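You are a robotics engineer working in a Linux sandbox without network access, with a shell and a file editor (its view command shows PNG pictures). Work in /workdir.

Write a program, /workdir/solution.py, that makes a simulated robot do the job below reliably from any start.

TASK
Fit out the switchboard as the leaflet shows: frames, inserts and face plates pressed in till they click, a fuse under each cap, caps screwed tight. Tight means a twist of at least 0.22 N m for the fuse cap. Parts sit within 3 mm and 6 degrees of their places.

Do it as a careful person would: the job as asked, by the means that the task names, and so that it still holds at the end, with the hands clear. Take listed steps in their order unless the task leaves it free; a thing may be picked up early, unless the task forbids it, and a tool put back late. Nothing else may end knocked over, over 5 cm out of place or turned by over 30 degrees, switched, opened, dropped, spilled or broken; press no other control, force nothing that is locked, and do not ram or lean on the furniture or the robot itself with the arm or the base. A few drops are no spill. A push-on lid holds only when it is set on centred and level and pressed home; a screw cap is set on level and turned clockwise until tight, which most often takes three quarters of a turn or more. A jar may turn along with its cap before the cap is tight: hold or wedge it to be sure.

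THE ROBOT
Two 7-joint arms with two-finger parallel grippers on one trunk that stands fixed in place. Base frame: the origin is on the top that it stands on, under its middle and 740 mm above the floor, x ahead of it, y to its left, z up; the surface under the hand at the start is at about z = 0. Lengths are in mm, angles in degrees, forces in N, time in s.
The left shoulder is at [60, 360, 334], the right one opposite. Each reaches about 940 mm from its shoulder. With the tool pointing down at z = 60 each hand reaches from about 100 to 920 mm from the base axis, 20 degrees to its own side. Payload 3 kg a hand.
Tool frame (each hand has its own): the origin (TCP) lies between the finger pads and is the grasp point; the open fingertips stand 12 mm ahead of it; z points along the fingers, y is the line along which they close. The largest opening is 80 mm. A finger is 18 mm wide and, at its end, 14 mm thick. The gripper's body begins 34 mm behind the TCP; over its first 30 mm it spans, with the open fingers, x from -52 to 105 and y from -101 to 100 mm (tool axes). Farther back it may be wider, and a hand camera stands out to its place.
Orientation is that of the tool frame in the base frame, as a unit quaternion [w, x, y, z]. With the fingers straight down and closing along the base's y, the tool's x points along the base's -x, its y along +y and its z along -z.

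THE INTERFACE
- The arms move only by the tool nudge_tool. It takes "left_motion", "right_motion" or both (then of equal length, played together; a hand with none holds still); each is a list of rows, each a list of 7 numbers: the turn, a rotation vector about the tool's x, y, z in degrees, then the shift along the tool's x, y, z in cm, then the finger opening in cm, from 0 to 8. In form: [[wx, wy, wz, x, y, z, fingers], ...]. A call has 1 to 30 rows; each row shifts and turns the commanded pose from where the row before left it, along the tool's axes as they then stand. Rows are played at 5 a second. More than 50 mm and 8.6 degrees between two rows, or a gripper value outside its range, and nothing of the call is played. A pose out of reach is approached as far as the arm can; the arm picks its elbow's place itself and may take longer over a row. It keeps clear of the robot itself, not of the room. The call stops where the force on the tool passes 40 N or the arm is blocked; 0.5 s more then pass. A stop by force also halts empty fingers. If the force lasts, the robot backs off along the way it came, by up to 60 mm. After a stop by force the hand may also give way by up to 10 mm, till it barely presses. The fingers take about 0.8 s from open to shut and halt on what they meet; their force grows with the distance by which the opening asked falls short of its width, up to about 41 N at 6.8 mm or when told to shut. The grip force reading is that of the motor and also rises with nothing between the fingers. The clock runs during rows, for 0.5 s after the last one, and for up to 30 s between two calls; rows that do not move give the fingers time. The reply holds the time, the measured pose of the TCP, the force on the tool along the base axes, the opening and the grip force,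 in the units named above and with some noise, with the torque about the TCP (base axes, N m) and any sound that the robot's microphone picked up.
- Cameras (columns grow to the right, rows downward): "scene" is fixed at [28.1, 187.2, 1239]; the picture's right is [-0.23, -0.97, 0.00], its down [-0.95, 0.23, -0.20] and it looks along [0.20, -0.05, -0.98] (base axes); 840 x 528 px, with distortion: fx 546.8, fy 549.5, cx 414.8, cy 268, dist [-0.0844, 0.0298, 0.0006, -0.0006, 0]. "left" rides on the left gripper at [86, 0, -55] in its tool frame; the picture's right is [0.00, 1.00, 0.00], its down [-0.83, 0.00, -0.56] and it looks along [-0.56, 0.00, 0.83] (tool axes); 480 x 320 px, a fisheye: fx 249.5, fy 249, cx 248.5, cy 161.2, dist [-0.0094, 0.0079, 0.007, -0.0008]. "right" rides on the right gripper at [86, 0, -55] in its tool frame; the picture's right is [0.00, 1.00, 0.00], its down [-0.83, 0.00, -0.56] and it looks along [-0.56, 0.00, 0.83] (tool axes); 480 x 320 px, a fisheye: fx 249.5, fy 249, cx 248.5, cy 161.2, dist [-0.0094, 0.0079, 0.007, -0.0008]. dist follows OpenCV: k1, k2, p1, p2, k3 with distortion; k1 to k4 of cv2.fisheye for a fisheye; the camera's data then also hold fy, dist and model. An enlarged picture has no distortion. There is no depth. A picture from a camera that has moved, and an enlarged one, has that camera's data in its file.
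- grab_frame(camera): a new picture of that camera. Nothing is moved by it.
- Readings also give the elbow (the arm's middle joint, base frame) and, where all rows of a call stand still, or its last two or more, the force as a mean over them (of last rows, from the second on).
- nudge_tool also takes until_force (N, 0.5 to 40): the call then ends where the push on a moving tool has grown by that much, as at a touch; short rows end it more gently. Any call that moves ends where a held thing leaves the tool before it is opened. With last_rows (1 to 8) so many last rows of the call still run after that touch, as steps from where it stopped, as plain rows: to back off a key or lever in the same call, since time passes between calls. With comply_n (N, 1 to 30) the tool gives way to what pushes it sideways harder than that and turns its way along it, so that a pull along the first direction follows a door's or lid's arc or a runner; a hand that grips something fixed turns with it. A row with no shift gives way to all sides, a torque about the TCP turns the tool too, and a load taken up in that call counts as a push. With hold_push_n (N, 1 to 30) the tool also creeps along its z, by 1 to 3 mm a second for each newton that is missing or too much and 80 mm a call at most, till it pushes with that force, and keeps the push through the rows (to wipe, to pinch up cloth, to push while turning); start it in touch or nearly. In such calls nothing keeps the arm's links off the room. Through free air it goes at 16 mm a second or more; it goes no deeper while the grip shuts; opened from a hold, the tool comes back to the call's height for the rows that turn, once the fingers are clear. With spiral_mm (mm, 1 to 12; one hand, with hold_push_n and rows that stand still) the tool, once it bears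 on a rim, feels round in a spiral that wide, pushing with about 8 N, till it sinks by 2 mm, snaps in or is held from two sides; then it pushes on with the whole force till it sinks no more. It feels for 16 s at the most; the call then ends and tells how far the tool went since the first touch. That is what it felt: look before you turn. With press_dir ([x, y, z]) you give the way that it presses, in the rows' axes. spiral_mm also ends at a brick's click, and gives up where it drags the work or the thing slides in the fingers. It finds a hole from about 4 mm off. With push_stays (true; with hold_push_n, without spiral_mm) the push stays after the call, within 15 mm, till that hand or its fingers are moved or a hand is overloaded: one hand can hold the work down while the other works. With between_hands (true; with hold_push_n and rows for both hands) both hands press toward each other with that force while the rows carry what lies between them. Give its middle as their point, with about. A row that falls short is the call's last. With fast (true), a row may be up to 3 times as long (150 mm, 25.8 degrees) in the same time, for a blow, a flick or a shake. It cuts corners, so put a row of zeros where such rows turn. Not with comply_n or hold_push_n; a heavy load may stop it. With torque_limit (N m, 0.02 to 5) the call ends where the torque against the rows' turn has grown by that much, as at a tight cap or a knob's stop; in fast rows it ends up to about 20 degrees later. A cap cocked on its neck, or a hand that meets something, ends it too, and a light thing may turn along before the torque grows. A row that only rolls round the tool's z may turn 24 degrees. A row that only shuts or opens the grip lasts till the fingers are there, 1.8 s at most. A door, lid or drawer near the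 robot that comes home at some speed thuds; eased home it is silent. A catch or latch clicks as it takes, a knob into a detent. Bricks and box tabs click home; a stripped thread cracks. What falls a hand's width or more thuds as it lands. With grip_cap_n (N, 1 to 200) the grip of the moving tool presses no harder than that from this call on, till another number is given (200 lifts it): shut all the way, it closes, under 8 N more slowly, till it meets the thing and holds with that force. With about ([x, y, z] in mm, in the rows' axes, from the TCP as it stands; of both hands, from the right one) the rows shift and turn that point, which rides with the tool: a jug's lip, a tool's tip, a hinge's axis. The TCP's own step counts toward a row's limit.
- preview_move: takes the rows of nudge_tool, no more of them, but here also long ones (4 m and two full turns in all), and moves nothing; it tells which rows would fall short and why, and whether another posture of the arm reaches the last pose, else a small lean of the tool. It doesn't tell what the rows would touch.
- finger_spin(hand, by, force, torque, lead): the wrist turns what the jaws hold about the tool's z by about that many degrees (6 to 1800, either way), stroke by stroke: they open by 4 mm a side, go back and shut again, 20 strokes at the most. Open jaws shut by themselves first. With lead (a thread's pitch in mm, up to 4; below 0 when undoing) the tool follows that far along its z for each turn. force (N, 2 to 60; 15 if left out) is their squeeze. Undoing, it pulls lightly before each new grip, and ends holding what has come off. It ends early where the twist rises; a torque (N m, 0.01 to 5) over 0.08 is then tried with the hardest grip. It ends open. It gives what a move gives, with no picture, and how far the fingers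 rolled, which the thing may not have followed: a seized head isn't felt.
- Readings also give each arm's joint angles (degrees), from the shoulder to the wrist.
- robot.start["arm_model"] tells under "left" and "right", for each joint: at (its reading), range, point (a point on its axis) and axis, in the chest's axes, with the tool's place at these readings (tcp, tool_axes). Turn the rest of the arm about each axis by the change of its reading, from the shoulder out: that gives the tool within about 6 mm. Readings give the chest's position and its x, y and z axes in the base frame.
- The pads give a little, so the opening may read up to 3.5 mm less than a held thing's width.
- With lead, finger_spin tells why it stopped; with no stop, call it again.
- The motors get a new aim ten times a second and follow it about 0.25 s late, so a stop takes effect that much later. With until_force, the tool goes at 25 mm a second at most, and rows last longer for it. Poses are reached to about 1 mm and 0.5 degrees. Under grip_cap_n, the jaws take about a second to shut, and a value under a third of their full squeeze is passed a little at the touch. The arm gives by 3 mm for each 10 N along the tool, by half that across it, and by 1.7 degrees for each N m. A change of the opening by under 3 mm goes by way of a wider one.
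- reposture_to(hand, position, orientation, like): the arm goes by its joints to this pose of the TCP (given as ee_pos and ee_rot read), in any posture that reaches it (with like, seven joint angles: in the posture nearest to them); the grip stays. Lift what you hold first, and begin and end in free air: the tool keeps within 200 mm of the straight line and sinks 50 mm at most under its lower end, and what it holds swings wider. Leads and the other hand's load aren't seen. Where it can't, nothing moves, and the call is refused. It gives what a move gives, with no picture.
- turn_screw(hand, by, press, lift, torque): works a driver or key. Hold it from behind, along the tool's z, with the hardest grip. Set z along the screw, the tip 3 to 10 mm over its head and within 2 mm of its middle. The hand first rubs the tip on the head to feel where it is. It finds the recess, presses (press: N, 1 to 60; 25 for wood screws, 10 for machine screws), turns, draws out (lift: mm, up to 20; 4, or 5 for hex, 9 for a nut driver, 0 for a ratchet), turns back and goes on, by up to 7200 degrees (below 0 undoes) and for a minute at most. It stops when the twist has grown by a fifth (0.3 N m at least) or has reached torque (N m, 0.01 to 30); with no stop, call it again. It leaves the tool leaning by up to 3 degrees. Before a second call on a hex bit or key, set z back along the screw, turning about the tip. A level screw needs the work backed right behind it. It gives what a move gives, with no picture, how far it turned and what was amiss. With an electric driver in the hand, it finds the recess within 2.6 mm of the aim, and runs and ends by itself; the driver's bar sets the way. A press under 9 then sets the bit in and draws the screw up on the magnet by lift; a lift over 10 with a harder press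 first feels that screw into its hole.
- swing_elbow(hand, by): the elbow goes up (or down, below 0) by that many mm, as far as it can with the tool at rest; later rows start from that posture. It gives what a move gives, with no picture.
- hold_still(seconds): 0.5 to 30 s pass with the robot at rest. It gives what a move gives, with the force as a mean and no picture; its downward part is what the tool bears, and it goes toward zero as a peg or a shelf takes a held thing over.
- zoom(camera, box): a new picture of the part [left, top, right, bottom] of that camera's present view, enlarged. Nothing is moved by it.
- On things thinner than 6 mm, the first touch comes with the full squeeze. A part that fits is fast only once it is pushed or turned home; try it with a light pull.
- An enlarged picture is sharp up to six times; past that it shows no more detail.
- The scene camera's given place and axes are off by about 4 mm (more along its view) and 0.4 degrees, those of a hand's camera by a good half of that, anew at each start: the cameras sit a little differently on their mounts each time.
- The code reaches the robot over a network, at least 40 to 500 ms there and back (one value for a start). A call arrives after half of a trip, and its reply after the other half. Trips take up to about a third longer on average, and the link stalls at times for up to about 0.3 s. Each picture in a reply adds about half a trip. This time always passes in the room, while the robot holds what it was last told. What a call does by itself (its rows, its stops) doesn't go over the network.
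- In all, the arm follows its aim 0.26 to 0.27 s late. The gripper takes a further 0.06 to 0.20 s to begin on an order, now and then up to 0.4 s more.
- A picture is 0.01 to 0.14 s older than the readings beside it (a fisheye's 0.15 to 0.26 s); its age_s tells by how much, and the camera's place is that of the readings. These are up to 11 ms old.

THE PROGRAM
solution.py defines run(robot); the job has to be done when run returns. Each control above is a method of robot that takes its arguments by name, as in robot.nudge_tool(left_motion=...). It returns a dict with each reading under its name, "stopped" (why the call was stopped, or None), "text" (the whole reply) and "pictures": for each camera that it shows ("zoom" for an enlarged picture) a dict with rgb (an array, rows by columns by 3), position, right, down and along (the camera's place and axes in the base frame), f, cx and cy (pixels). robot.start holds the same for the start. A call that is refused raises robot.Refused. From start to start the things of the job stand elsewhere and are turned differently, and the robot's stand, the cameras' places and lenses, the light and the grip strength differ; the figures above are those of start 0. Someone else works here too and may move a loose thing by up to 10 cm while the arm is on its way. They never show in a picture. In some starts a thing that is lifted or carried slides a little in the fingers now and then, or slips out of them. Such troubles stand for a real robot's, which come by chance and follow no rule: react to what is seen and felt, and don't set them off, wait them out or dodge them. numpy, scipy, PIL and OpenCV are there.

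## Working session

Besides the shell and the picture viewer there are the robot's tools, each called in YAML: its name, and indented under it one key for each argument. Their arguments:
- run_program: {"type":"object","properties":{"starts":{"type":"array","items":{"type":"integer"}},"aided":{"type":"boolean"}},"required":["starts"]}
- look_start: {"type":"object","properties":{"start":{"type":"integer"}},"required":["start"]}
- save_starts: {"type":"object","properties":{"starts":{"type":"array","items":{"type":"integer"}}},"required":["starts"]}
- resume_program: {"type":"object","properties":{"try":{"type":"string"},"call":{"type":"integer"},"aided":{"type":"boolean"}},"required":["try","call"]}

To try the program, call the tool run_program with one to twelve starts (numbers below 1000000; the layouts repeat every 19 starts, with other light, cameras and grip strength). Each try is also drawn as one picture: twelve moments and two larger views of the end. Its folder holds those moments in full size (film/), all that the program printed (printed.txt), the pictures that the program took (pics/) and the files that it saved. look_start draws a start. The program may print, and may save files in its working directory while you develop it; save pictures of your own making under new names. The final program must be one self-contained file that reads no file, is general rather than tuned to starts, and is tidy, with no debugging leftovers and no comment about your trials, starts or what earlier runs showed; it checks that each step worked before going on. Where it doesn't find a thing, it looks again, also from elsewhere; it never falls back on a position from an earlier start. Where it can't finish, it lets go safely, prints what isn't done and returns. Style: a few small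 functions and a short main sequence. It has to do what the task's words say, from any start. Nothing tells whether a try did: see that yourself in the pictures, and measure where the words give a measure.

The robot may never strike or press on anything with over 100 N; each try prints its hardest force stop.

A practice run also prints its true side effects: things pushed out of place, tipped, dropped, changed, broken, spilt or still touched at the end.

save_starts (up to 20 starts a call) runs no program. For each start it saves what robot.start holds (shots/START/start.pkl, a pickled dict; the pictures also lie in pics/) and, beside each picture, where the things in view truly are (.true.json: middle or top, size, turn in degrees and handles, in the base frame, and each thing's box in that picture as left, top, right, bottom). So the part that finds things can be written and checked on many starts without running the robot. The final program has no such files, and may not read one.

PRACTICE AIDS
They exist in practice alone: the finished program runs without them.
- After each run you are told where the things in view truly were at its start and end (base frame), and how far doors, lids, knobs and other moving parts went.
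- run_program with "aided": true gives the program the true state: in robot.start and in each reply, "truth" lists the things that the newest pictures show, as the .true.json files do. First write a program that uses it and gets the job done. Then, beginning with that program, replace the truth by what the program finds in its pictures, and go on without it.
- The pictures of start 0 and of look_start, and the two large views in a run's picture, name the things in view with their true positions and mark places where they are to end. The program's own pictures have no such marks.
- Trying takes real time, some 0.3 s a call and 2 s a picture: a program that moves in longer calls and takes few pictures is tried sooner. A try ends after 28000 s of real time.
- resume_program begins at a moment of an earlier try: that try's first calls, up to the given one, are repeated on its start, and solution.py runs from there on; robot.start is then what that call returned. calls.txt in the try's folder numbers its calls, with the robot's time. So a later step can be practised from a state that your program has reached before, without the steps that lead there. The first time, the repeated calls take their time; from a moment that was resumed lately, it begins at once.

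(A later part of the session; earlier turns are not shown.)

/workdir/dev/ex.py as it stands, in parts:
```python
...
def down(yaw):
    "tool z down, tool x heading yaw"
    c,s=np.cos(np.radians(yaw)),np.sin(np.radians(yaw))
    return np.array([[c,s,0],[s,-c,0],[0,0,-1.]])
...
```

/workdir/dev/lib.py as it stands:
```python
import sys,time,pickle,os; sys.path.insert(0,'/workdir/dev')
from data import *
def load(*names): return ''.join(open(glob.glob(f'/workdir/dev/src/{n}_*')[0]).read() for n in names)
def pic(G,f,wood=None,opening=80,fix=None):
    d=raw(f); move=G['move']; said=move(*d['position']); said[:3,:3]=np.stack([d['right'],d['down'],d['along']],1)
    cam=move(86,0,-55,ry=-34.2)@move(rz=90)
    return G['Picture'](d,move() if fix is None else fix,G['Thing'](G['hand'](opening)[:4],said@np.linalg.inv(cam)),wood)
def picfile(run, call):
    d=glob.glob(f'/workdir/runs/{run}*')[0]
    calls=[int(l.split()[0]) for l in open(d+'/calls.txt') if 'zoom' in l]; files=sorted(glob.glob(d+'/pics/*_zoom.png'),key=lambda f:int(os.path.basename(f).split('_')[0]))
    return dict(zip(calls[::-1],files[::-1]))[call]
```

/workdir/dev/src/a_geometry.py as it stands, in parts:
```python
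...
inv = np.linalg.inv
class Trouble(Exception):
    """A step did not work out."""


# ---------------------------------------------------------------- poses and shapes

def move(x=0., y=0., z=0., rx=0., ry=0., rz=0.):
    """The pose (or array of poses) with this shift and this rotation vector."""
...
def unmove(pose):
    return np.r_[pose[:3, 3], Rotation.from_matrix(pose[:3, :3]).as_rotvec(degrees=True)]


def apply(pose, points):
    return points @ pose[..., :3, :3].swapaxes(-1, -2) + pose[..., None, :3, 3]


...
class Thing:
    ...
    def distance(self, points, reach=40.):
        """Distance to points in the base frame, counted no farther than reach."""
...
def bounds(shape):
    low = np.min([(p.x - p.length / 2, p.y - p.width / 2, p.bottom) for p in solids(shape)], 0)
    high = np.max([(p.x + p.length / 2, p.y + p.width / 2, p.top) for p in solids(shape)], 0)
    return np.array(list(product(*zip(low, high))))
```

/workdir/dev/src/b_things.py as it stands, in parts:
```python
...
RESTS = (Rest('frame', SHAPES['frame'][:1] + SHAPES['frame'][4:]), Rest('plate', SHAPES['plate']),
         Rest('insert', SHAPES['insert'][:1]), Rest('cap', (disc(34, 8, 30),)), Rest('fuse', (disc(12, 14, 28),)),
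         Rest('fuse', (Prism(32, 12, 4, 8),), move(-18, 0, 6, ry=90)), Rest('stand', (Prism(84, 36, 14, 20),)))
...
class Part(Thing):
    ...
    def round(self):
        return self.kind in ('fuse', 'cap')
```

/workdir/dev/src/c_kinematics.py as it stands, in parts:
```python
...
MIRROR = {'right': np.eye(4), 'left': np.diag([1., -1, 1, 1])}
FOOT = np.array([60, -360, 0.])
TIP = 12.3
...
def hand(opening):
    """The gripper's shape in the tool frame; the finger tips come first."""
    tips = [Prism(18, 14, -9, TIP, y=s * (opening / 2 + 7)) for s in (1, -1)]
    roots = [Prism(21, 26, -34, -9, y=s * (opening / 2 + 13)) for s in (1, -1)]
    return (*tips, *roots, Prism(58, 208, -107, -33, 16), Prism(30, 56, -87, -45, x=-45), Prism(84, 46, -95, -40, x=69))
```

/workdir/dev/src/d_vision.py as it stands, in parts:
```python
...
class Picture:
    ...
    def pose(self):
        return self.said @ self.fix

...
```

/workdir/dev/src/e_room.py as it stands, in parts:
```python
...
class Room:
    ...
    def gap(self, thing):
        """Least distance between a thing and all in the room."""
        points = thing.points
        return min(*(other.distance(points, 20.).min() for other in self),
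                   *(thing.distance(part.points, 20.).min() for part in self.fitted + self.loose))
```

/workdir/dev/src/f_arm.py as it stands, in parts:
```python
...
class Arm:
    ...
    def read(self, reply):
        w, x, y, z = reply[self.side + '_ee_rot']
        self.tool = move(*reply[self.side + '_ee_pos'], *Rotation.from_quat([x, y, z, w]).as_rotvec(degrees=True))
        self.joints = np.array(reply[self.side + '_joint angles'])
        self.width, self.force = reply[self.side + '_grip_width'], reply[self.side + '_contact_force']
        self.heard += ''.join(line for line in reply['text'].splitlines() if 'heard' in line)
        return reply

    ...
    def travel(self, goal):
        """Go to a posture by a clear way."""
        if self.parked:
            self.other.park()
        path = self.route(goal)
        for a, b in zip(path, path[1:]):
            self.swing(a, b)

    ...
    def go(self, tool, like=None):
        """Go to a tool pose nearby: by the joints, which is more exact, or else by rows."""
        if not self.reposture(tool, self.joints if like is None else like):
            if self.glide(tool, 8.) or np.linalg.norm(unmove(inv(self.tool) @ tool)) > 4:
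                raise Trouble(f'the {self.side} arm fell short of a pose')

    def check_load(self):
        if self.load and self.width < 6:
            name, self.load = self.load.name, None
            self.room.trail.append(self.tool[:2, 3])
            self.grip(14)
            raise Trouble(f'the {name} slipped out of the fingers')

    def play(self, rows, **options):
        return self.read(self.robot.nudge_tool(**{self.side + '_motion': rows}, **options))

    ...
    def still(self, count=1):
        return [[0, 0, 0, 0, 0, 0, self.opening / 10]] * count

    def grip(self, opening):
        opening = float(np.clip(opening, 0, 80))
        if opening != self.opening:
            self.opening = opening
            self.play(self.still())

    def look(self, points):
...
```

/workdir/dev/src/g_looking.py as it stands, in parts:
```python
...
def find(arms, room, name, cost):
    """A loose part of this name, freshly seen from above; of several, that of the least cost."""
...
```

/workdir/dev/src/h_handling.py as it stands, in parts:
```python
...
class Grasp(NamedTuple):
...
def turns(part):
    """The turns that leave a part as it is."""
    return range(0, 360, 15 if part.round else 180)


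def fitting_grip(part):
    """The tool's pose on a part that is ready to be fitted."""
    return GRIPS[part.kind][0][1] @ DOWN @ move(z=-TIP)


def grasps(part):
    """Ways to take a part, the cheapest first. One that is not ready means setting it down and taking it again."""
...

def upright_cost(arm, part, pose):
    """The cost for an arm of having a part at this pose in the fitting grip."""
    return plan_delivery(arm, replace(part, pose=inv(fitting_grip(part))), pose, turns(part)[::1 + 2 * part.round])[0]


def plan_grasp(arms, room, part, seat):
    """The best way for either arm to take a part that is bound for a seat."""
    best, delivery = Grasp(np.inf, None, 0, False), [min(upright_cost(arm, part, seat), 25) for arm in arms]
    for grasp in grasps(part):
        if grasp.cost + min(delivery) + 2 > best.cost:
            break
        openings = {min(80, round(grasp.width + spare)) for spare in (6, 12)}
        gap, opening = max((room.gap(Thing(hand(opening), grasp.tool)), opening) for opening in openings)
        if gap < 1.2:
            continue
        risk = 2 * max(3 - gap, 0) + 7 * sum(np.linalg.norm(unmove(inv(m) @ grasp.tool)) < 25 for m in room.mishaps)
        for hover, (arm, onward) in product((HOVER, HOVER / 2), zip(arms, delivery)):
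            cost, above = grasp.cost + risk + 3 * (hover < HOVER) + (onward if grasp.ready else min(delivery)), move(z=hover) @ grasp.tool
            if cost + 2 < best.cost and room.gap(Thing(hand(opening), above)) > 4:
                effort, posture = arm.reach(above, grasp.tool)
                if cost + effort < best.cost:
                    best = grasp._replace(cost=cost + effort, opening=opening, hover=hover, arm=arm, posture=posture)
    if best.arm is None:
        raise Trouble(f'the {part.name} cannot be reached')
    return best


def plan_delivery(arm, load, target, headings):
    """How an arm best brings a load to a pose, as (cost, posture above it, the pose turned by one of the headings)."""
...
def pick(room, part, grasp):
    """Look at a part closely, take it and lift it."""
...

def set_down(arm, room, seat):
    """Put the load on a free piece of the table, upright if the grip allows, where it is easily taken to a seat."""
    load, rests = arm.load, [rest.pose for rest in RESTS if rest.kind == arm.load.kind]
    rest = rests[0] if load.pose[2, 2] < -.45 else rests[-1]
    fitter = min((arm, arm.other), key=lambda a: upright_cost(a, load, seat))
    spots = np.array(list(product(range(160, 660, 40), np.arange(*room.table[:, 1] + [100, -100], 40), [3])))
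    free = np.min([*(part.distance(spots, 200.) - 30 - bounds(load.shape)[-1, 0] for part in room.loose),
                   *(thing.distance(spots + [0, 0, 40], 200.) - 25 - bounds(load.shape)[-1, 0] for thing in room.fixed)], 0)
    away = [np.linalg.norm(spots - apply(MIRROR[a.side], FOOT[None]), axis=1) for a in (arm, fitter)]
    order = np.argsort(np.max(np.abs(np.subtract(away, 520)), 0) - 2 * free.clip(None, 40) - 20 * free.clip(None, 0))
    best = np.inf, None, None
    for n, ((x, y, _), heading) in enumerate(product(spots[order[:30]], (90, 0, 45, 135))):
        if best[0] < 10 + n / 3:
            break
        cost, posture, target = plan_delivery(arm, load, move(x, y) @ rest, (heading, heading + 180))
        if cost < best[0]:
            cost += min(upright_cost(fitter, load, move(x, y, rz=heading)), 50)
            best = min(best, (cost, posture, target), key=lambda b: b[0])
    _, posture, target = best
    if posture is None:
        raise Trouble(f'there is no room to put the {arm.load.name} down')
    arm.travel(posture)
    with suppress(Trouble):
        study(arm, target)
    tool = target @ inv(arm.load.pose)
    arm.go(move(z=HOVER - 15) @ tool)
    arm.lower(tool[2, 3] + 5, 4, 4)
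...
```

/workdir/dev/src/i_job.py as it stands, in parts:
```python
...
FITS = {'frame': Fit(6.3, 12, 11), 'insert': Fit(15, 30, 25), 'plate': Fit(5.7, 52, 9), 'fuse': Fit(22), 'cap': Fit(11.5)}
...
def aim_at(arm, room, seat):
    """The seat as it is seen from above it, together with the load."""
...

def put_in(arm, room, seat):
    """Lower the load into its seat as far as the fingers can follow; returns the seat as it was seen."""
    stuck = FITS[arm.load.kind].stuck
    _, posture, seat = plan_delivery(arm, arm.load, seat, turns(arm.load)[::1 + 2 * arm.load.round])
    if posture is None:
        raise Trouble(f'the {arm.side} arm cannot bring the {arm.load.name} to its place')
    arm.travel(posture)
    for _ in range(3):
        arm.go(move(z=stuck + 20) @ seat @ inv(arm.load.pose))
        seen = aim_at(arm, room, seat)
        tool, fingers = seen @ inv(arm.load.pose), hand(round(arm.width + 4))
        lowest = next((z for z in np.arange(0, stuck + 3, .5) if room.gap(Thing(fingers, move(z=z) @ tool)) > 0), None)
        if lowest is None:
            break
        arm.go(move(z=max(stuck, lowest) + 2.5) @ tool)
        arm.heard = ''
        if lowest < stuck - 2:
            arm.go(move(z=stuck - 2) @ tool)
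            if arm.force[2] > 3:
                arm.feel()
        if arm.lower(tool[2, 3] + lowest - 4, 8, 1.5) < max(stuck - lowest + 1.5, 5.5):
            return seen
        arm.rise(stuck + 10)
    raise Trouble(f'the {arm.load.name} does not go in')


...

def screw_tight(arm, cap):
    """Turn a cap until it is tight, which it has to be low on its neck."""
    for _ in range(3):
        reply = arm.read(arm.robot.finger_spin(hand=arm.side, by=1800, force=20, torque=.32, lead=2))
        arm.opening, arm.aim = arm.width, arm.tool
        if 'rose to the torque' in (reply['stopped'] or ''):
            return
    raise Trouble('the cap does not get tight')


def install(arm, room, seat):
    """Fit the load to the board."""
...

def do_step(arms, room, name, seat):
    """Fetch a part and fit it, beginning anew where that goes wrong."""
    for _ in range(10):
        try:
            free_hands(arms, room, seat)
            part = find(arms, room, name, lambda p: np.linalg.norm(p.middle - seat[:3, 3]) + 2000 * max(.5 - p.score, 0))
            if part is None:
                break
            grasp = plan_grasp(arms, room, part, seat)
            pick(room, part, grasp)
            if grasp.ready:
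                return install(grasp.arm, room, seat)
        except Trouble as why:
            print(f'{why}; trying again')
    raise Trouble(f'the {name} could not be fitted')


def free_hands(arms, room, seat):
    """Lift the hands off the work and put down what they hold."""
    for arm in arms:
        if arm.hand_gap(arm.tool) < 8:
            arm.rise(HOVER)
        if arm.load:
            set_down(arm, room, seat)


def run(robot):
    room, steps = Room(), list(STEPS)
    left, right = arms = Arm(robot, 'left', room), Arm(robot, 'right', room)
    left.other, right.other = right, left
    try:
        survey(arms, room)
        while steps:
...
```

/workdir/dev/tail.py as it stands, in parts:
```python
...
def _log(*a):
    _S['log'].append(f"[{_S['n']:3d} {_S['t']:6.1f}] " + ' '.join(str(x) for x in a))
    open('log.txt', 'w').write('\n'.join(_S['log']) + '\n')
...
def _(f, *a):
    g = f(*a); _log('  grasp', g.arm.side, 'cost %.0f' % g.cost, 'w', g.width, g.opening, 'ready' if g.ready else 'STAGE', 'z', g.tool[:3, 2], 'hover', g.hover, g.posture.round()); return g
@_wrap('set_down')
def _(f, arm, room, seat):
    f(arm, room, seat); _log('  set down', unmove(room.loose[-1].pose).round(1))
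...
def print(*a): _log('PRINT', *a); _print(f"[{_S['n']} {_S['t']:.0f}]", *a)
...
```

```bash
cd /workdir; cut -c1-230 runs/034*/log.txt | tail -n +12 | sed -E 's/ +/ /g' | grep -v "rel \[ *-\?[0-9][0-9]"
```

```text
[397 872.5] set down [ 559.9 -395.2 0.4 -0. -0.1 -90.1]
[400 877.6] look 600 -76 [598. -75. 349.]
[400 877.6] found plate [600. -75. 0. 0. 0. 90.] score 0.89 [-0.33 -0.03 0.62 0.64 nan]
[400 877.6] grasp right cost 3 w 74 80 ready z [-0. 0. -1.] hover 55 [ 25. 33. 3. 113. -3. 33. -60.]
[403 883.3] measure plate [ 0.15 -0.03 -0. 0. 0. -0.27] sup 0.89
[405 888.0] nudge_ r until_=5 [600.6, -75.1, 14.9] F [0.0, -0.2, -0.5] w 79.9 
[408 892.5] TRY (600, -76) 0
[412 900.3] repost r rel [ 0.1 0.1 25.6] F [0.2, 0.3, -0.6] w 73.6 
[413 900.3] measure plate [ 0.17 0.03 0. 0.02 -0.03 -0.1 ] sup 0.68
[414 902.0] repost r rel [ 3.5 -0.3 9.9] F [0.8, 0.5, 0.2] w 73.6 
[415 907.5] nudge_ r rel [ 3.2 -0.7 2.3] F [-0.4, 0.2, 2.8] w 73.6 
[416 909.8] nudge_ r until_=6 rel [ 2.7 -0.6 2. ] F [0.9, 1.3, 0.2] w 73.6 row 8: F changed by as much as was
[417 910.9] nudge_ r rel [ 2.2 -0.6 0.8] F [1.1, -0.3, 0.0] w 73.6 
[418 913.3] nudge_ r rel [ 2.5 0.6 -0.4] F [0.7, 0.4, 5.3] w 73.6 
[418 913.3] end [ 2.55 0.6 -0.4 -0.11 -0. -0.04] torque [0.11, -0.11, 0.03]
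[420 916.7] TRY (600, -76) 1
[422 919.8] repost r rel [ 0.3 0.3 25. ] F [0.0, -0.2, -0.4] w 73.6 
[423 919.8] measure plate [-0.11 -0.36 -0. -0.02 -0.06 -0.16] sup 0.73
[424 921.6] repost r rel [3.6 0.3 9.5] F [-0.1, -0.3, 0.2] w 73.6 
[425 927.1] nudge_ r rel [ 3.2 -0.3 2.6] F [-0.2, -0.2, 3.0] w 73.6 
[426 929.6] nudge_ r until_=6 rel [ 2.5 -0.3 2.6] F [0.4, 0.9, 0.6] w 73.6 row 9: F changed by as much as was
[427 930.8] nudge_ r rel [ 2.2 -0.4 1.3] F [0.8, -0.2, -1.0] w 73.6 
[428 933.2] nudge_ r rel [ 2.5 0. -0.2] F [-0.7, -1.1, 8.0] w 73.6 heard: snap
[428 933.2] end [ 2.5 -0.01 -0.2 -0.11 -0.11 -0.15] torque [-0.07, 0.16, 0.0]
[430 936.8] nudge_ r rel [ 2.5 -0.1 -0.3] F [1.0, 0.3, 1.0] w 80.0 
[433 941.1] look 399 -196 [ 398. -195. 348.]
[433 941.1] found plate [ 399. -196. 0. 0. 0. 90.] score 0.89 [-0.33 -0.04 0.63 0.57 nan]
[433 941.1] grasp right cost 4 w 74 80 ready z [-0. 0. -1.] hover 55 [ 24. 8. 1. 160. -1. 12. -64.]
[436 947.5] measure plate [-0.27 0.1 -0. 0. 0. -0.07] sup 0.88
[438 952.4] nudge_ r until_=5 [399.3, -196.1, 16.1] F [0.0, -0.3, 0.0] w 80.0 
[441 957.0] TRY (399, -196) 0
[444 963.8] repost r rel [-0.1 0.7 25.5] F [0.1, -0.4, 0.0] w 73.4 
[445 963.8] measure plate [ 0.57 -0.31 0. 0.01 0.04 0.01] sup 0.63
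[446 965.6] repost r rel [3.5 0. 9.5] F [-0.7, 0.3, 0.5] w 73.4 
[447 971.0] nudge_ r rel [ 3.5 -0.7 6.8] F [-0.9, -2.1, 2.2] w 73.4 
[448 973.7] nudge_ r until_=6 rel [ 3.1 -0.8 7.1] F [1.3, 1.6, 0.8] w 73.4 row 10: F changed by as much as wa
[449 974.8] nudge_ r rel [ 2.4 -0.6 6.8] F [0.1, 0.6, 0.7] w 73.4 
[450 977.3] nudge_ r rel [ 2.5 -0.6 5.9] F [-0.5, 0.5, 6.4] w 73.4 
[450 977.3] end [ 2.59 -0.84 5.9 -1.03 -0.46 -0.04] torque [-0.2, -0.07, 0.0]
[455 984.9] measure plate [-0.16 0.1 -0. 0.03 -0.09 -0.01] sup 0.73
[460 994.4] set down [160.5 164.7 0.2 -0. 0.1 89.8]
```

```bash
cd /workdir; for r in runs/028*; do stat -c '%y %n' $r/state00.pkl $r/log.txt $r/film.png $r/pics/000_scene.png| cut -c12-19,36-; done; tail -qn1 runs/028*/printed.txt; nproc; cat dev/data.py | head -40; grep -n -B6 "slipped" runs/*/log.txt | grep -E "slipped|left the tool|thud" | sed -E 's/ +/ /g' | cut -c1-230
```

```text
21:00:23 runs/028_start1/state00.pkl
21:05:12 runs/028_start1/log.txt
00:00:00 runs/028_start1/film.png
00:00:00 runs/028_start1/pics/000_scene.png
21:00:25 runs/028_start5/state00.pkl
21:16:31 runs/028_start5/log.txt
00:00:00 runs/028_start5/film.png
00:00:00 runs/028_start5/pics/000_scene.png
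21:00:33 runs/028_start8/state00.pkl
21:18:41 runs/028_start8/log.txt
00:00:00 runs/028_start8/film.png
00:00:00 runs/028_start8/pics/000_scene.png
fitted 3 calls 331 sim 509.9 real 379 cpu 63
fitted 12 calls 788 sim 1282.7 real 1060 cpu 119
fitted 12 calls 724 sim 1447.7 real 1191 cpu 113
2
import json,glob,cv2,numpy as np,sys
sys.path.insert(0,'/workdir')
np.set_printoptions(precision=2,suppress=True,linewidth=170)
RUNS={int(d.split('start')[1])%19:d for d in sorted(glob.glob('/workdir/runs/01[456]_start*'))}
def raw(f):
    d=json.load(open(f[:-4]+'.json')); d['rgb']=cv2.imread(f)[...,::-1].copy(); return d
def zooms(d): return sorted(glob.glob(d+'/pics/*zoom.png'),key=lambda f:int(f.split('/')[-1].split('_')[0]))
def survey(k):
    z=zooms(RUNS[k])
    return z[:2], [f for f in z[3:] if not (k in(3,9) and f==z[7])], z[7] if k in (3,9) else z[2]
def truth(k):
    out={}
    for f in glob.glob(f'/workdir/shots/{k}/pics/*.true.json'):
        for t in json.load(open(f))['things']: out[(t['name'],tuple(t['centre']))]=t
    return list(out.values())
def grid(ims,cols):
    h=max(i.shape[0] for i in ims); w=max(i.shape[1] for i in ims)
    ims=[cv2.copyMakeBorder(i if i.ndim==3 else np.dstack([i]*3),0,h-i.shape[0],0,w-i.shape[1],0) for i in ims]
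    while len(ims)%cols: ims.append(np.zeros_like(ims[0]))
    return np.vstack([np.hstack(ims[k:k+cols]) for k in range(0,len(ims),cols)])
def show(ims,cols,out='/tmp/m.png'): cv2.imwrite(out,grid([np.clip(i,0,255).astype('u1') for i in ims],cols)[...,::-1])
runs/018_start40/log.txt-29-[ 72 140.1] reposture_to left {} [288.5 419.2 71.8] F [0.3, -0.3, 0.1] w 0.0 stopped (left hand): the held thing left the tool; the commanded pose []
runs/018_start40/log.txt:30:[ 72 140.1] PRINT Stopped: the black frame slipped out of the fingers. Not fitted: black frame, grey frame, green frame, socket, socket, socket, switch, pilot lamp, switch, blank, bell push, blank, plat
runs/019_start40/log.txt-8-[ 72 130.3] reposture_to left {} [288.7 418.9 72.1] F [0.5, -0.3, 0.0] w 0.0 stopped (left hand): the held thing left the tool; the commanded pose []
runs/019_start40/log.txt:9:[ 72 130.3] PRINT the black frame slipped out of the fingers; trying again
runs/019_start40/log.txt-34-[124 217.0] reposture_to left {} [338.7 142.8 119.4] F [-0.3, 0.1, -0.7] w 0.1 stopped (left hand): the held thing left the tool; the commanded pose []
runs/019_start40/log.txt:35:[124 217.0] PRINT the grey frame slipped out of the fingers; trying again
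runs/025_start2/log.txt-75-[189 323.2] repost l [599.3, 615.5, 76.3] F [0.2, 0.1, 0.0] w 0.0 stopped: the held thing left the tool; the commanded pose is
runs/025_start2/log.txt:76:[189 323.2] PRINT the green frame slipped out of the fingers; trying again
runs/027_start2/log.txt:9:[ 72 129.8] PRINT the black frame slipped out of the fingers; trying again
```

```bash
cd /workdir; grep -n "STEP" runs/028_start1/log.txt | tail -2; dev/log 028_start1 160 230 "  look|nudge|repost|measure"; cat /tmp/p.py; cat dev/py
```

```text
47:[119  207.7] STEP green frame [339.8 156.8  44. ]
60:[141  237.0] STEP socket [364.9 328.7  39. ]
161 found socket [440.7 40.7 0. 0. 0. 90.] score 0.84 [-0.32 -0.12 0.58 1.64 0.03]
161 grasp left cost 21 w 23.3 35 STAGE z [0. 0. -1.] hover 55 [40. 19. 0. 138. -0. 23. 40.]
165 colour [-0.35 -0.11 0.93 1.5 -0.04]
177 set down [439.7 40.4 0. -0.2 0.2 90.]
180 found socket [439.4 41.2 0. 0. 0. 90.] score 0.85 [-0.32 -0.12 0.58 1.64 -0.04]
180 grasp left cost 21 w 23.3 35 STAGE z [0. 0. -1.] hover 55 [40. 19. -0. 138. 0. 23. 40.]
184 colour [-0.35 -0.11 0.91 1.52 -0.04]
196 set down [439.8 39.9 0.1 0.2 -0.2 89.8]
199 found socket [440.5 40.5 0. 0. 0. 90.] score 0.83 [-0.32 -0.12 0.58 1.64 -0.04]
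199 grasp left cost 21 w 23.3 35 STAGE z [0. 0. -1.] hover 55 [40. 19. -0. 138. 0. 23. 40.]
203 colour [-0.35 -0.11 0.92 1.49 -0.03]
215 set down [440.8 40. 0. -0.1 -0.3 89.8]
218 found socket [440.5 39.7 0. 0. 0. 90.] score 0.86 [-0.32 -0.12 0.58 1.64 -0.03]
218 grasp left cost 21 w 23.3 35 STAGE z [0. 0. -1.] hover 55 [40. 19. -0. 138. 0. 23. 40.]
222 colour [-0.35 -0.1 0.91 1.48 -0.03]
from lib import *
exec(load(*'abcdefghi'))
R=pickle.load(open('/tmp/rooms.pkl','rb'))
class Fake: start=pickle.load(open('shots/0/start.pkl','rb'))
def setup(k):
    room=R[k]; room.trail=[]; room.mishaps=[]; room.fixed[:3]=Room().fixed
    room.loose=[p for p in room.loose if p.score>.45]
    if k==1: room.loose.append(Part(SHAPES['fuse'],move(370,10)@RESTS[5].pose,'fuse',.6))
    if k==2: room.loose=[p for p in room.loose if abs(p.middle[1]-465)>20 or p.kind!="frame"]+[Part(SHAPES["frame"],move(152,462,rz=-75),"frame",.6)]
    if k==3: room.loose.append(Part(SHAPES['frame'],move(-17,507,rz=75),'frame',.6))
    arms=Arm(Fake,'left',room),Arm(Fake,'right',room); arms[0].other,arms[1].other=arms[::-1]
    for a in arms: a.joints=PARKED.copy()
    return room,arms
if __name__=='__main__':
  for k in map(int,sys.argv[1:]):
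    room,arms=setup(k); t=time.time(); line=[]
    todo=[p for kind in ('frame','insert','plate','fuse','cap') for p in room.loose if p.kind==kind]
    for p in todo:
        seat=room.board.pose@{'frame':move(0,0,44),'insert':move(0,0,39),'plate':move(0,0,52),'fuse':move(38,-178,24),'cap':move(38,-178,34)}[p.kind]
        try:
            g=plan_grasp(arms,room,p,seat); lean=np.degrees(np.arccos(-g.tool[2,2].clip(-1,1)))
            if lean>40 or g.cost>29 or g.hover<50 or (g.width<25 and p.kind in("frame","plate")): line.append(f'{p.kind}({p.middle[0]:.0f},{p.middle[1]:.0f}):{g.arm.side[0]} c{g.cost:.0f} w{g.width} lean{lean:.0f} h{g.hover:.0f}'+('' if g.ready else ' STAGE'))
        except Trouble as e: line.append(f'{p.kind}({p.middle[0]:.0f},{p.middle[1]:.0f}):FAIL')
        room.loose.remove(p)
        if p.kind=='insert' and not room.fitted: room.fitted=[Part(SHAPES['frame'],room.board.pose@move(0,y,44),'frame') for y in BOXES]+[Part(SHAPES['insert'],room.board.pose@move(x,y,39),'insert') for y in BOXES for x in SLOTS]
    print(k,round(time.time()-t),'; '.join(line),flush=True)
#!/bin/bash
export PYTHONPATH=/workdir/dev:$PYTHONPATH MALLOC_TRIM_THRESHOLD_=2000000000 MALLOC_MMAP_THRESHOLD_=1000000000 OPENBLAS_NUM_THREADS=1
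exec timeout 560 python "$@"
```

```bash
cd /workdir; python - <<'EOF'
import re
def sub(path, old, new, n=1):
    s = open(path).read(); assert old in s, (path, old); open(path, 'w').write(s.replace(old, new, n))
f = 'dev/src/f_arm.py'
s = open(f).read()
a, b = s.index('    def play(self'), s.index('    def grip(self')
s = s[:a] + '''    def follow(self, tools, **options):
        """Move through these tool poses, a row for each; True if the move was cut short."""
        tools = np.array([self.aim, *tools])
        rows = [[*row[3:], *row[:3] / 10, self.opening / 10] for row in map(unmove, inv(tools[:-1]) @ tools[1:])]
        reply = self.read(self.robot.nudge_tool(**{self.side + '_motion': np.array(rows).tolist()}, **options))
        self.aim = self.tool if reply['stopped'] or 'hold_push_n' in options else tools[-1]
        self.check_load()
        return bool(reply['stopped'])

    def glide(self, tool, step=20., **options):
        """Move straight to a tool pose by rows of at most step mm; True if the move was cut short."""
        change = unmove(inv(self.aim) @ tool)
        count = int(np.clip(np.ceil(max(np.linalg.norm(change[:3]) / step, np.linalg.norm(change[3:]) / 5)), 1, 30))
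        return self.follow(self.aim @ move(*np.linspace(change / count, change, count).T), **options)

    def rise(self, height):
        self.glide(move(z=height) @ self.aim)

    def lower(self, level, force, step=1.):
        """Move down until the TCP is at this level or the hand meets this force; how far above the level it ends."""
        self.glide(move(z=level - self.aim[2, 3]) @ self.aim, step, until_force=force)
        return self.tool[2, 3] - level

    def feel(self, force):
        """Feel round for the way in."""
        self.follow([self.aim] * 5, hold_push_n=force, spiral_mm=3)

    def press(self, force):
        self.follow([self.aim] * 12, hold_push_n=force, comply_n=2)

''' + s[b:]
s = s.replace("            self.play(self.still())\n", "            self.follow([self.aim])\n")
open(f, 'w').write(s)

h = 'dev/src/h_handling.py'
s = open(h).read()
a, b = s.index('def upright_cost'), s.index('    for grasp in grasps(part):')
s = s[:a] + '''def landing(room, tool, opening):
    """How far above this pose the hand comes to stand on something."""
    return next((z for z in np.arange(0, 30, .5) if room.gap(Thing(hand(round(opening)), move(z=z) @ tool)) > 0), np.inf)


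def delivery_costs(arms, part, seat):
    """The cost for each arm of bringing a part to its seat."""
    load = replace(part, pose=inv(fitting_grip(part)))
    return [min(plan_delivery(arm, load, seat, turns(part)[::1 + 2 * part.round])[0], 40) for arm in arms]


def plan_grasp(arms, room, part, delivery):
    """The best way for either arm to take a part, given their costs of delivering it; its arm is None if there is none."""
    best = Grasp(np.inf, None, 0, False)
''' + s[b:]
s = s.replace('''    if best.arm is None:
        raise Trouble(f'the {part.name} cannot be reached')
''', '')
a, b = s.index('def set_down'), s.index("    _, posture, target = best")
s = s[:a] + '''def set_down(arm, room, seat):
    """Put the load on a free piece of the table, upright if the grip allows, where it is easily taken to a seat."""
    load, rests, arms = arm.load, [rest.pose for rest in RESTS if rest.kind == arm.load.kind], (arm, arm.other)
    rest, delivery = rests[0] if load.pose[2, 2] < -.45 else rests[-1], delivery_costs(arms, load, seat)
    spots, size = np.array(list(product(range(160, 660, 40), np.arange(*room.table[:, 1] + [100, -100], 40), [3]))), bounds(load.shape)[-1, 0]
    free = np.min([*(part.distance(spots, 200.) - 30 - size for part in room.loose), cdist(room.trail[-3:], spots[:, :2]).min(0) - 20,
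                   *(thing.distance(spots + [0, 0, 40], 200.) - 25 - size for thing in room.fixed)], 0)
    away = [np.linalg.norm(spots - apply(MIRROR[a.side], FOOT[None]), axis=1) for a in (arm, arms[np.argmin(delivery)])]
    order = np.argsort(np.max(np.abs(np.subtract(away, 520)), 0) - 2 * free.clip(None, 40) - 20 * free.clip(None, 0))
    best = np.inf, None, None
    for n, ((x, y, _), heading) in enumerate(product(spots[order[:30]], (90, 0, 45, 135))):
        if best[0] < 12 + n / 3:
            break
        cost, posture, target = plan_delivery(arm, load, move(x, y) @ rest, (heading, heading + 180))
        if cost < best[0]:
            again = plan_grasp(arms, room, replace(load, pose=target), delivery)
            best = min(best, (cost + min(again.cost - min(delivery), 60) + 20 * (not again.ready), posture, target), key=lambda b: b[0])
''' + s[b:]
open(h, 'w').write(s)

i = 'dev/src/i_job.py'
s = open(i).read()
a, b = s.index('def put_in'), s.index('def screw_tight')
s = s[:a] + '''def push_in(arm, seat, lowest):
    """Lower the load straight into its seat, feeling for the way if it meets a rim; True if it went in."""
    stuck, tool = FITS[arm.load.kind].stuck, seat @ inv(arm.load.pose)
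    arm.go(move(z=max(stuck, lowest) + 2.5) @ tool)
    if lowest < stuck - 2:
        arm.go(move(z=stuck - 2) @ tool)
        if arm.force[2] > 3:
            arm.feel(8)
    arm.lower(tool[2, 3] + lowest - 4, 8, 1.5)
    return arm.tool[2, 3] - tool[2, 3] < max(stuck - 2.5, lowest + 1.5)


def hook_on(arm, seat, lowest):
    """Put a plate over the inserts: one end first, then drawn back against them, then level; True if it went down."""
    tilted = lambda y: seat @ move(3.5, y, 16, ry=3) @ move(z=-6.5) @ inv(arm.load.pose)
    arm.go(tilted(0))
    arm.follow([tilted(y) for y in np.r_[[0] * 4, 2 * np.sin(np.linspace(0, 2 * np.pi, 19))]], hold_push_n=3)
    arm.glide(move(*-8 * seat[:3, 0]) @ arm.aim, .5, hold_push_n=3, until_force=6)
    window = arm.aim @ arm.load.pose @ move(z=6.5)
    arm.glide(window @ move(ry=-3) @ inv(window) @ arm.aim, hold_push_n=3)
    arm.press(8)
    return (arm.tool @ arm.load.pose)[2, 3] - seat[2, 3] < lowest + 1.5


def put_in(arm, room, seat):
    """Lower the load into its seat as far as the fingers can follow; returns the seat as it was seen."""
    stuck = FITS[arm.load.kind].stuck
    _, posture, seat = plan_delivery(arm, arm.load, seat, turns(arm.load)[::1 + 2 * arm.load.round])
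    if posture is None:
        raise Trouble(f'the {arm.side} arm cannot bring the {arm.load.name} to its place')
    arm.travel(posture)
    for _ in range(3):
        arm.go(move(z=stuck + 20) @ seat @ inv(arm.load.pose))
        seen, arm.heard = aim_at(arm, room, seat), ''
        lowest = landing(room, seen @ inv(arm.load.pose), arm.width + 4)
        if lowest > stuck + 3:
            break
        if (hook_on if arm.load.kind == 'plate' else push_in)(arm, seen, lowest) or 'snap' in arm.heard:
            if not (lowest or arm.load.round or 'snap' in arm.heard):
                arm.press(20)
                if 'snap' not in arm.heard:
                    raise Misfit(f'this {arm.load.name} does not click here')
            return seen
        arm.rise(stuck + 10)
    raise Trouble(f'the {arm.load.name} does not go in')


def press_home(arm, part):
    """Press a part down with the finger tips until it has clicked."""
    fit, grip = FITS[part.kind], fitting_grip(part)
    tools = [part.pose @ move(z=fit.top + TIP - grip[2, 3], rz=turn) @ grip for turn in turns(part)]
    tool = min(tools, key=lambda tool: np.linalg.norm(tool - arm.tool))
    arm.rise(tool[2, 3] + fit.stuck + 4 - arm.tool[2, 3])
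    arm.grip(fit.opening)
    arm.go(move(z=fit.stuck + 2) @ tool)
    if arm.lower(tool[2, 3] - 3, 6, 1.5) > 5 and 'snap' not in arm.heard:
        arm.feel(5)
    if 'snap' not in arm.heard:
        arm.press(20)
    if 'snap' not in arm.heard:
        raise Trouble(f'the {part.name} did not click')


''' + s[b:]
a, b = s.index('def do_step'), s.index('def free_hands')
s = s[:a] + '''def do_step(arms, room, name, seat):
    """Fetch a part and fit it, beginning anew where that goes wrong. Of parts that look alike, only one may click."""
    misfits, refused = [], False

    def cost(part):
        tried = sum(np.linalg.norm(part.middle - place) < 30 for place in misfits)
        return np.linalg.norm(part.middle - seat[:3, 3]) + 2000 * (max(.5 - part.score, 0) + tried)

    for _ in range(14):
        try:
            free_hands(arms, room, seat)
            if refused:
                misfits, refused = [*misfits, room.loose[-1].middle], False
            part = find(arms, room, name, cost)
            if part is None:
                break
            grasp = plan_grasp(arms, room, part, delivery_costs(arms, part, seat))
            if grasp.arm is None:
                raise Trouble(f'the {name} cannot be reached')
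            if grasp.ready:
                shallow = landing(room, seat @ fitting_grip(part), grasp.width + 4) - FITS[part.kind].stuck + 2
                grasp = grasp._replace(tool=move(z=np.clip(shallow, 0, 3.5)) @ grasp.tool)
            pick(room, part, grasp)
            if grasp.ready:
                return install(grasp.arm, room, seat)
        except Trouble as why:
            print(f'{why}; trying again')
            refused = isinstance(why, Misfit)
    raise Trouble(f'the {name} could not be fitted')


''' + s[b:]
open(i, 'w').write(s)
sub('dev/src/a_geometry.py', '''    """A step did not work out."""
''', '''    """A step did not work out."""


class Misfit(Trouble):
    """A part goes into a seat, but is not the one that holds there."""
''')
sub('dev/tail.py', """    g = f(*a); _log(""", """    g = f(*a)
    if g.arm is None or a[2] not in a[1].loose: return g
    _log(""")
EOF
dev/build; dev/res 028_start5 12; grep -n "heard" runs/028_start5/log.txt | wc -l; cat runs/028_start5/calls.txt | sed -n 380,384p
```

```text
1361 solution.py
450 715.4
12
380 607.1 s zoom
381 610.1 s reposture_to
382 612.4 s reposture_to
383 612.5 s zoom
384 614.4 s nudge_tool
```

```bash
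cd /workdir; echo 'STEPS = STEPS[15:]' > /tmp/e2.py; dev/exp /tmp/e2.py
```

```text
1369 solution.py
```

run_program:
  starts: [1,4,8]

```text
start 1: the program ran to its end; ended at 674 s after 280 calls; force stops 0; side effects: none; picture: runs/035_start1/film.png
truly, at the start (base frame, mm): cartridge fuse middle [370.0, 10.0, 6.0], turned 90.0 degrees; cartridge fuse middle [254.0, 118.0, 18.0], turned 147.0 degrees; black mounting frame middle [161.0, 197.0, 7.0], turned 117.0 degrees; socket insert middle [305.0, -102.0, 13.0], turned 166.0 degrees; socket insert middle [509.0, 63.0, 13.0], turned 142.0 degrees; face plate middle [512.0, 179.0, 5.0], turned -2.0 degrees; grey mounting frame middle [289.0, 724.0, 7.0], turned 52.0 degrees; switch insert middle [81.0, -211.0, 13.0], turned -30.0 degrees; pilot lamp middle [555.0, -115.0, 13.0], turned 52.0 degrees; switch insert middle [454.0, -187.0, 13.0], turned 174.0 degrees; face plate middle [383.0, 487.0, 5.0], turned -89.0 degrees; green mounting frame middle [619.0, 530.0, 7.0], turned -10.0 degrees; blank insert middle [387.0, -259.0, 13.0], turned 176.0 degrees; bell push middle [75.0, -73.0, 13.0], turned 48.0 degrees; face plate middle [435.0, 723.0, 5.0], turned -50.0 degrees; fuse cap middle [228.0, -65.0, 15.0], turned 83.0 degrees
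truly, at the end (base frame, mm): cartridge fuse middle [302.0, 65.0, 42.0], turned -168.0 degrees; cartridge fuse middle [378.0, 64.0, 42.0], turned 147.0 degrees; black mounting frame middle [161.0, 197.0, 7.0], turned 117.0 degrees; socket insert middle [305.0, -102.0, 13.0], turned 166.0 degrees; socket insert middle [347.0, -328.0, 13.0], turned -67.0 degrees; socket insert middle [509.0, 63.0, 13.0], turned 142.0 degrees; face plate middle [512.0, 179.0, 5.0], turned -2.0 degrees; grey mounting frame middle [289.0, 724.0, 7.0], turned 52.0 degrees; switch insert middle [81.0, -211.0, 13.0], turned -30.0 degrees; pilot lamp middle [555.0, -115.0, 13.0], turned 52.0 degrees; switch insert middle [454.0, -187.0, 13.0], turned 174.0 degrees; face plate middle [383.0, 487.0, 5.0], turned -89.0 degrees; green mounting frame middle [619.0, 530.0, 7.0], turned -10.0 degrees; blank insert middle [387.0, -259.0, 13.0], turned 176.0 degrees; bell push middle [75.0, -73.0, 13.0], turned 48.0 degrees; face plate middle [435.0, 723.0, 5.0], turned -50.0 degrees
[64 123] the fuse is not between the fingers; trying again
[69 129] the fuse is not where it was seen; trying again
[73 135] the fuse is not where it was seen; trying again
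[77 140] the fuse is not where it was seen; trying again
[81 146] the fuse is not where it was seen; trying again
[85 152] the fuse is not where it was seen; trying again
[89 158] the fuse is not where it was seen; trying again
[152 304] the fuse is not where it was seen; trying again
[156 311] the fuse is not where it was seen; trying again
[165 325] the fuse is not between the fingers; trying again
[175 340] the fuse is not between the fingers; trying again
[188 360] the fuse is not between the fingers; trying again
fitted 4 calls 280 sim 673.6 real 501 cpu 143

start 4: the program ran to its end; ended at 566 s after 288 calls; force stops 1, the hardest at 40 N; side effects: none; picture: runs/035_start4/film.png
truly, at the start (base frame, mm): cartridge fuse middle [451.0, -87.0, 18.0], turned -139.0 degrees; cartridge fuse middle [454.0, -18.0, 18.0], turned 71.0 degrees; black mounting frame middle [341.0, 191.0, 7.0], turned -157.0 degrees; socket insert middle [423.0, -537.0, 13.0], turned -77.0 degrees; socket insert middle [102.0, -202.0, 13.0], turned 0.0 degrees; socket insert middle [485.0, -249.0, 13.0], turned -140.0 degrees; face plate middle [527.0, 130.0, 5.0], turned -83.0 degrees; grey mounting frame middle [238.0, 385.0, 7.0], turned -130.0 degrees; switch insert middle [368.0, -631.0, 13.0], turned -129.0 degrees; pilot lamp middle [249.0, -311.0, 13.0], turned -164.0 degrees; switch insert middle [301.0, -628.0, 13.0], turned -46.0 degrees; face plate middle [465.0, 231.0, 5.0], turned -90.0 degrees; green mounting frame middle [162.0, 197.0, 7.0], turned 23.0 degrees; blank insert middle [570.0, -549.0, 13.0], turned -102.0 degrees; bell push middle [152.0, -479.0, 13.0], turned -123.0 degrees; blank insert middle [512.0, -137.0, 13.0],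 turned 39.0 degrees
truly, at the end (base frame, mm): cartridge fuse middle [378.0, -236.0, 42.0], turned -94.0 degrees; cartridge fuse middle [302.0, -236.0, 42.0], turned 116.0 degrees; black mounting frame middle [341.0, 191.0, 7.0], turned -157.0 degrees; socket insert middle [423.0, -537.0, 13.0], turned -77.0 degrees; socket insert middle [102.0, -202.0, 13.0], turned 0.0 degrees; socket insert middle [485.0, -249.0, 13.0], turned -140.0 degrees; face plate middle [527.0, 130.0, 5.0], turned -83.0 degrees; grey mounting frame middle [238.0, 385.0, 7.0], turned -130.0 degrees; switch insert middle [368.0, -631.0, 13.0], turned -129.0 degrees; pilot lamp middle [249.0, -311.0, 13.0], turned -164.0 degrees; switch insert middle [301.0, -628.0, 13.0], turned -46.0 degrees; face plate middle [465.0, 231.0, 5.0], turned -90.0 degrees; green mounting frame middle [162.0, 197.0, 7.0], turned 23.0 degrees; blank insert middle [570.0, -549.0, 13.0], turned -102.0 degrees; bell push middle [152.0, -479.0, 13.0], turned -123.0 degrees; blank insert middle [514.0, -130.0, 13.0], turned 36.0 degrees
[122 288] the cap does not sit in its place; trying again
[136 309] the right arm was stopped: stopped (right hand): the force on the tool passed its limit at 40 N (the readings are from after the stop); the commanded pose is now the measured one; trying again
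[181 386] the cap is not between the fingers; trying again
[192 403] the cap is not between the fingers; trying again
[205 423] the cap is not between the fingers; trying again
[211 433] the cap is not where it was seen; trying again
[215 439] the cap is not where it was seen; trying again
[247 504] the cap does not go in; trying again
[266 530] the cap is not between the fingers; trying again
[271 538] the cap is not where it was seen; trying again
[275 544] the cap is not where it was seen; trying again
[279 550] the cap is not where it was seen; trying again
[283 557] the cap is not where it was seen; trying again
[287 563] the cap is not where it was seen; trying again
[287 563] Stopped: the cap could not be fitted. Not fitted: cap, cap.
fitted 2 calls 288 sim 566.0 real 417 cpu 82

start 8: the program ran to its end; ended at 977 s after 471 calls; force stops 9, the hardest at 47 N; side effects: none; picture: runs/035_start8/film.png
truly, at the start (base frame, mm): cartridge fuse middle [78.0, -58.0, 18.0], turned 87.0 degrees; cartridge fuse middle [578.0, -195.0, 18.0], turned -81.0 degrees; black mounting frame middle [320.0, 596.0, 7.0], turned -5.0 degrees; socket insert middle [181.0, 75.0, 13.0], turned 157.0 degrees; socket insert middle [411.0, -140.0, 13.0], turned -120.0 degrees; socket insert middle [500.0, -127.0, 13.0], turned -91.0 degrees; face plate middle [502.0, 374.0, 5.0], turned -87.0 degrees; grey mounting frame middle [73.0, 545.0, 7.0], turned -20.0 degrees; switch insert middle [591.0, -17.0, 13.0], turned -71.0 degrees; pilot lamp middle [347.0, -226.0, 13.0], turned 60.0 degrees; switch insert middle [179.0, -46.0, 13.0], turned -175.0 degrees; face plate middle [487.0, 518.0, 5.0], turned -80.0 degrees; green mounting frame middle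 [288.0, 471.0, 7.0], turned 59.0 degrees; blank insert middle [468.0, 116.0, 13.0], turned 140.0 degrees; bell push middle [604.0, -106.0, 13.0], turned -103.0 degrees; blank insert middle [254.0, -87.0, 13.0], turned -36.0 degrees
truly, at the end (base frame, mm): cartridge fuse middle [302.0, 65.0, 42.0], turned -48.0 degrees; cartridge fuse middle [378.0, 64.0, 42.0], turned -35.0 degrees; black mounting frame middle [320.0, 596.0, 7.0], turned -5.0 degrees; socket insert middle [181.0, 75.0, 13.0], turned 157.0 degrees; socket insert middle [411.0, -140.0, 13.0], turned -120.0 degrees; socket insert middle [500.0, -127.0, 13.0], turned -91.0 degrees; face plate middle [502.0, 374.0, 5.0], turned -87.0 degrees; grey mounting frame middle [73.0, 545.0, 7.0], turned -20.0 degrees; switch insert middle [591.0, -17.0, 13.0], turned -71.0 degrees; pilot lamp middle [347.0, -226.0, 13.0], turned 60.0 degrees; switch insert middle [179.0, -46.0, 13.0], turned -175.0 degrees; face plate middle [487.0, 518.0, 5.0], turned -80.0 degrees; green mounting frame middle [288.0, 471.0, 7.0], turned 59.0 degrees; blank insert middle [468.0, 116.0, 13.0], turned 140.0 degrees; bell push middle [604.0, -106.0, 13.0], turned -103.0 degrees; blank insert middle [254.0, -87.0, 13.0], turned -36.0 degrees
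[149 296] the cap does not go in; trying again
[180 454] the cap does not get tight; trying again
[199 488] the left arm was stopped: stopped (left hand): the force on the tool passed its limit at 40 N (the readings are from after the stop); the commanded pose is now the measured one; trying again
[223 528] the left arm was stopped: stopped (left hand): the force on the tool passed its limit at 40 N (the readings are from after the stop); the commanded pose is now the measured one; trying again
[248 573] the left arm was stopped: stopped (left hand): the force on the tool passed its limit at 47 N (the readings are from after the stop); the commanded pose is now the measured one; trying again
[270 607] the left arm was stopped: stopped (left hand): the force on the tool passed its limit at 44 N (the readings are from after the stop); the commanded pose is now the measured one; trying again
[295 653] the left arm was stopped: stopped (left hand): the force on the tool passed its limit at 44 N (the readings are from after the stop); the commanded pose is now the measured one; trying again
[319 695] the left arm was stopped: stopped (left hand): the force on the tool passed its limit at 40 N (the readings are from after the stop); the commanded pose is now the measured one; trying again
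[345 742] the left arm was stopped: stopped (left hand): the force on the tool passed its limit at 40 N (the readings are from after the stop); the commanded pose is now the measured one; trying again
[367 775] the left arm was stopped: stopped (left hand): the force on the tool passed its limit at 40 N (the readings are from after the stop); the commanded pose is now the measured one; trying again
[393 821] the left arm was stopped: stopped (left hand): the force on the tool passed its limit at 44 N (the readings are from after the stop); the commanded pose is now the measured one; trying again
[436 914] the cap is not where it was seen; trying again
[449 935] it is not clear how the cap sits in the fingers; trying again
[468 970] the cap is not between the fingers; trying again
[468 970] Stopped: the cap could not be fitted. Not fitted: cap, cap.
fitted 2 calls 471 sim 977.0 real 657 cpu 97
```

```bash
cd /workdir; dev/log 035_start4 52 137 "  look|rel \[-?[0-9][0-9]" | cut -c1-175
```

```text
55 calibrated left [-0.36 -0.13 -1.99 0. 0.23 -0.03] [340.63 -57.18 -0. 0. 0. 0.25]
55 survey [('plate', [570.0, 366.0], 0.82), ('grey frame', [237.0, 384.0], 0.72), ('plate', [526.0, 130.0], 0.82), ('plate', [463.0, 232.0], 0.81), ('fuse', [452.0, -19.0], 0.
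55 STEP fuse [379.4 -235.1 24.]
58 found fuse [451. -87. 0. 0. 0. 0.] score 0.85 [-0.25 -0.07 0.45 0.55 nan]
58 grasp left cost 2 w 12 24 ready z [0. -0. -1.] hover 55 [43. 29. 5. 118. -5. 34. -128.]
61 measure fuse [1.09 0.78 -0. 0. 0. 0.] sup 0.73
63 nudge_ l until_=5 [452.6, -86.2, 36.7] F [0.1, 0.6, 0.2] w 24.0 
69 measure fuse [-0.97 0.27 0. -0.02 0. -0.01] sup 0.63
69 seat [-0.8 0.46 0.04 0.04 0.04 0.13] level 59.8
70 repost l rel [0.1 -0.3 24.5] F [-0.1, 0.7, 0.3] w 10.8 
71 repost l rel [-0.1 -0.3 19.6] F [-0.3, -0.5, 0.9] w 10.8 
72 nudge_ l until_=8 rel [0.1 -0.6 -0.1] F [0.1, -0.8, 0.5] w 10.7 row 16: F changed by as much as wa
73 nudge_ l rel [-1. 0.4 -0.2] F [0.1, -0.7, -0.9] w 18.7 
75 measure fuse [-0.79 -0.07 0. 0. -0. -0.] sup 0.67
75 STEP fuse [303.4 -235.4 24.]
77 found fuse [454. -17. 0. 0. 0. 0.] score 0.83 [-0.25 -0.05 0.38 0.43 nan]
77 grasp left cost 3 w 12 24 ready z [0. -0. -1.] hover 55 [37. 23. 7. 128. -5. 29. -132.]
81 measure fuse [0.91 -0.09 -0. 0. 0. 0.] sup 0.72
83 nudge_ l until_=5 [454.3, -16.8, 36.1] F [0.5, -0.3, -0.2] w 23.9 
90 measure fuse [-0.81 0.23 0. -0.01 0.01 -0.01] sup 0.58
90 seat [-0.63 0.61 0.02 0.01 0. -0.11] level 60.4
91 repost l rel [-0.3 0.1 24.3] F [-0.1, 0.0, -0.4] w 10.9 
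92 repost l rel [-0.3 -0.1 20.2] F [0.0, 0.1, 1.0] w 10.9 
93 nudge_ l until_=8 rel [-0.3 -0.1 -0.1] F [0.3, 0.4, 0.4] w 10.9 row 17: F changed by as much as wa
94 nudge_ l rel [-0.3 -0.1 -0.2] F [0.3, -0.3, 0.9] w 18.8 
96 measure fuse [-0.95 -0.73 -0. 0. -0. 0.] sup 0.64
96 STEP cap [379.4 -235.1 34.]
99 found cap [392. -400. 0. 0. 0. 0.] score 0.66 [0.13 0.29 -0.34 -0.01 nan]
99 grasp right cost 9 w 34 46 ready z [-0. 0. -1.] hover 55 [4. 2. -10. 167. 2. 11. -23.]
106 measure cap [-1.8 -1.95 -0. -0. 0. 0.] sup 0.56
108 nudge_ r until_=5 [389.5, -401.6, 25.1] F [0.0, 0.6, 0.3] w 46.0 
114 measure cap [0.54 -0.03 0. 0. -0.01 0.] sup 0.53
114 seat [-0.73 0.29 -0. -0. -0. -0.3] level 58.0
115 repost r rel [0.1 -0.2 13.7] F [0.8, 0.4, -1.3] w 33.5 
116 repost r rel [-0. 0. 11.5] F [-0.1, 0.3, 6.6] w 33.5 
117 nudge_ r spiral=3 rel [-1.4 -1.7 5.9] F [0.9, 0.7, 1.0] w 33.4 row 5: it sank and bears again, or went: [-1.4, -2.0, -5.7]
118 nudge_ r until_=8 rel [-1.4 -1.7 5.9] F [-0.8, -2.5, 0.6] w 33.4 row 3: F changed by as much as was
119 finger r by=1800 rel [-1.1 -1.1 0.5] F [-0.1, 0.0, 0.0] w 51.5 fingers rolled: 1090.0 strokes: 7
120 finger r by=1800 rel [-1.5 -1.3 0.5] F [0.1, -0.1, 0.1] w 51.5 the twist at the wrist rose to the fingers rolled: 1.0 strokes: 2
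122 measure cap [-2.7 -2.14 -0. 0. 0. -0.] sup 0.60
122 PRINT the cap does not sit in its place; trying again
124 found cap [329. -492. 0. 0. 0. 0.] score 0.65 [0.22 0.3 -0.35 -0. nan]
124 grasp right cost 10 w 34 46 ready z [0. 0. -1.] hover 27.5 [-2. 7. -15. 170. 32. 3. -18.]
127 measure cap [-1.23 1.36 -0. 0. 0. -0.] sup 0.54
129 nudge_ r until_=5 [328.3, -491.2, 24.9] F [0.4, 0.0, -0.1] w 46.2 
135 measure cap [-0.08 -0.02 0. 0. -0.01 -0.] sup 0.62
135 seat [-0.49 0.58 0.01 -0. 0.01 -0.26] level 58.1
136 repost r rel [2.2 1.3 26.5] F [0.0, 0.4, 0.1] w 32.8 stopped: F passed its limit at 40 
136 PRINT the right arm was stopped: stopped (right hand): the force on the tool passed its limit at 40 N (the readings are from after the stop); the commanded pose is now the
```

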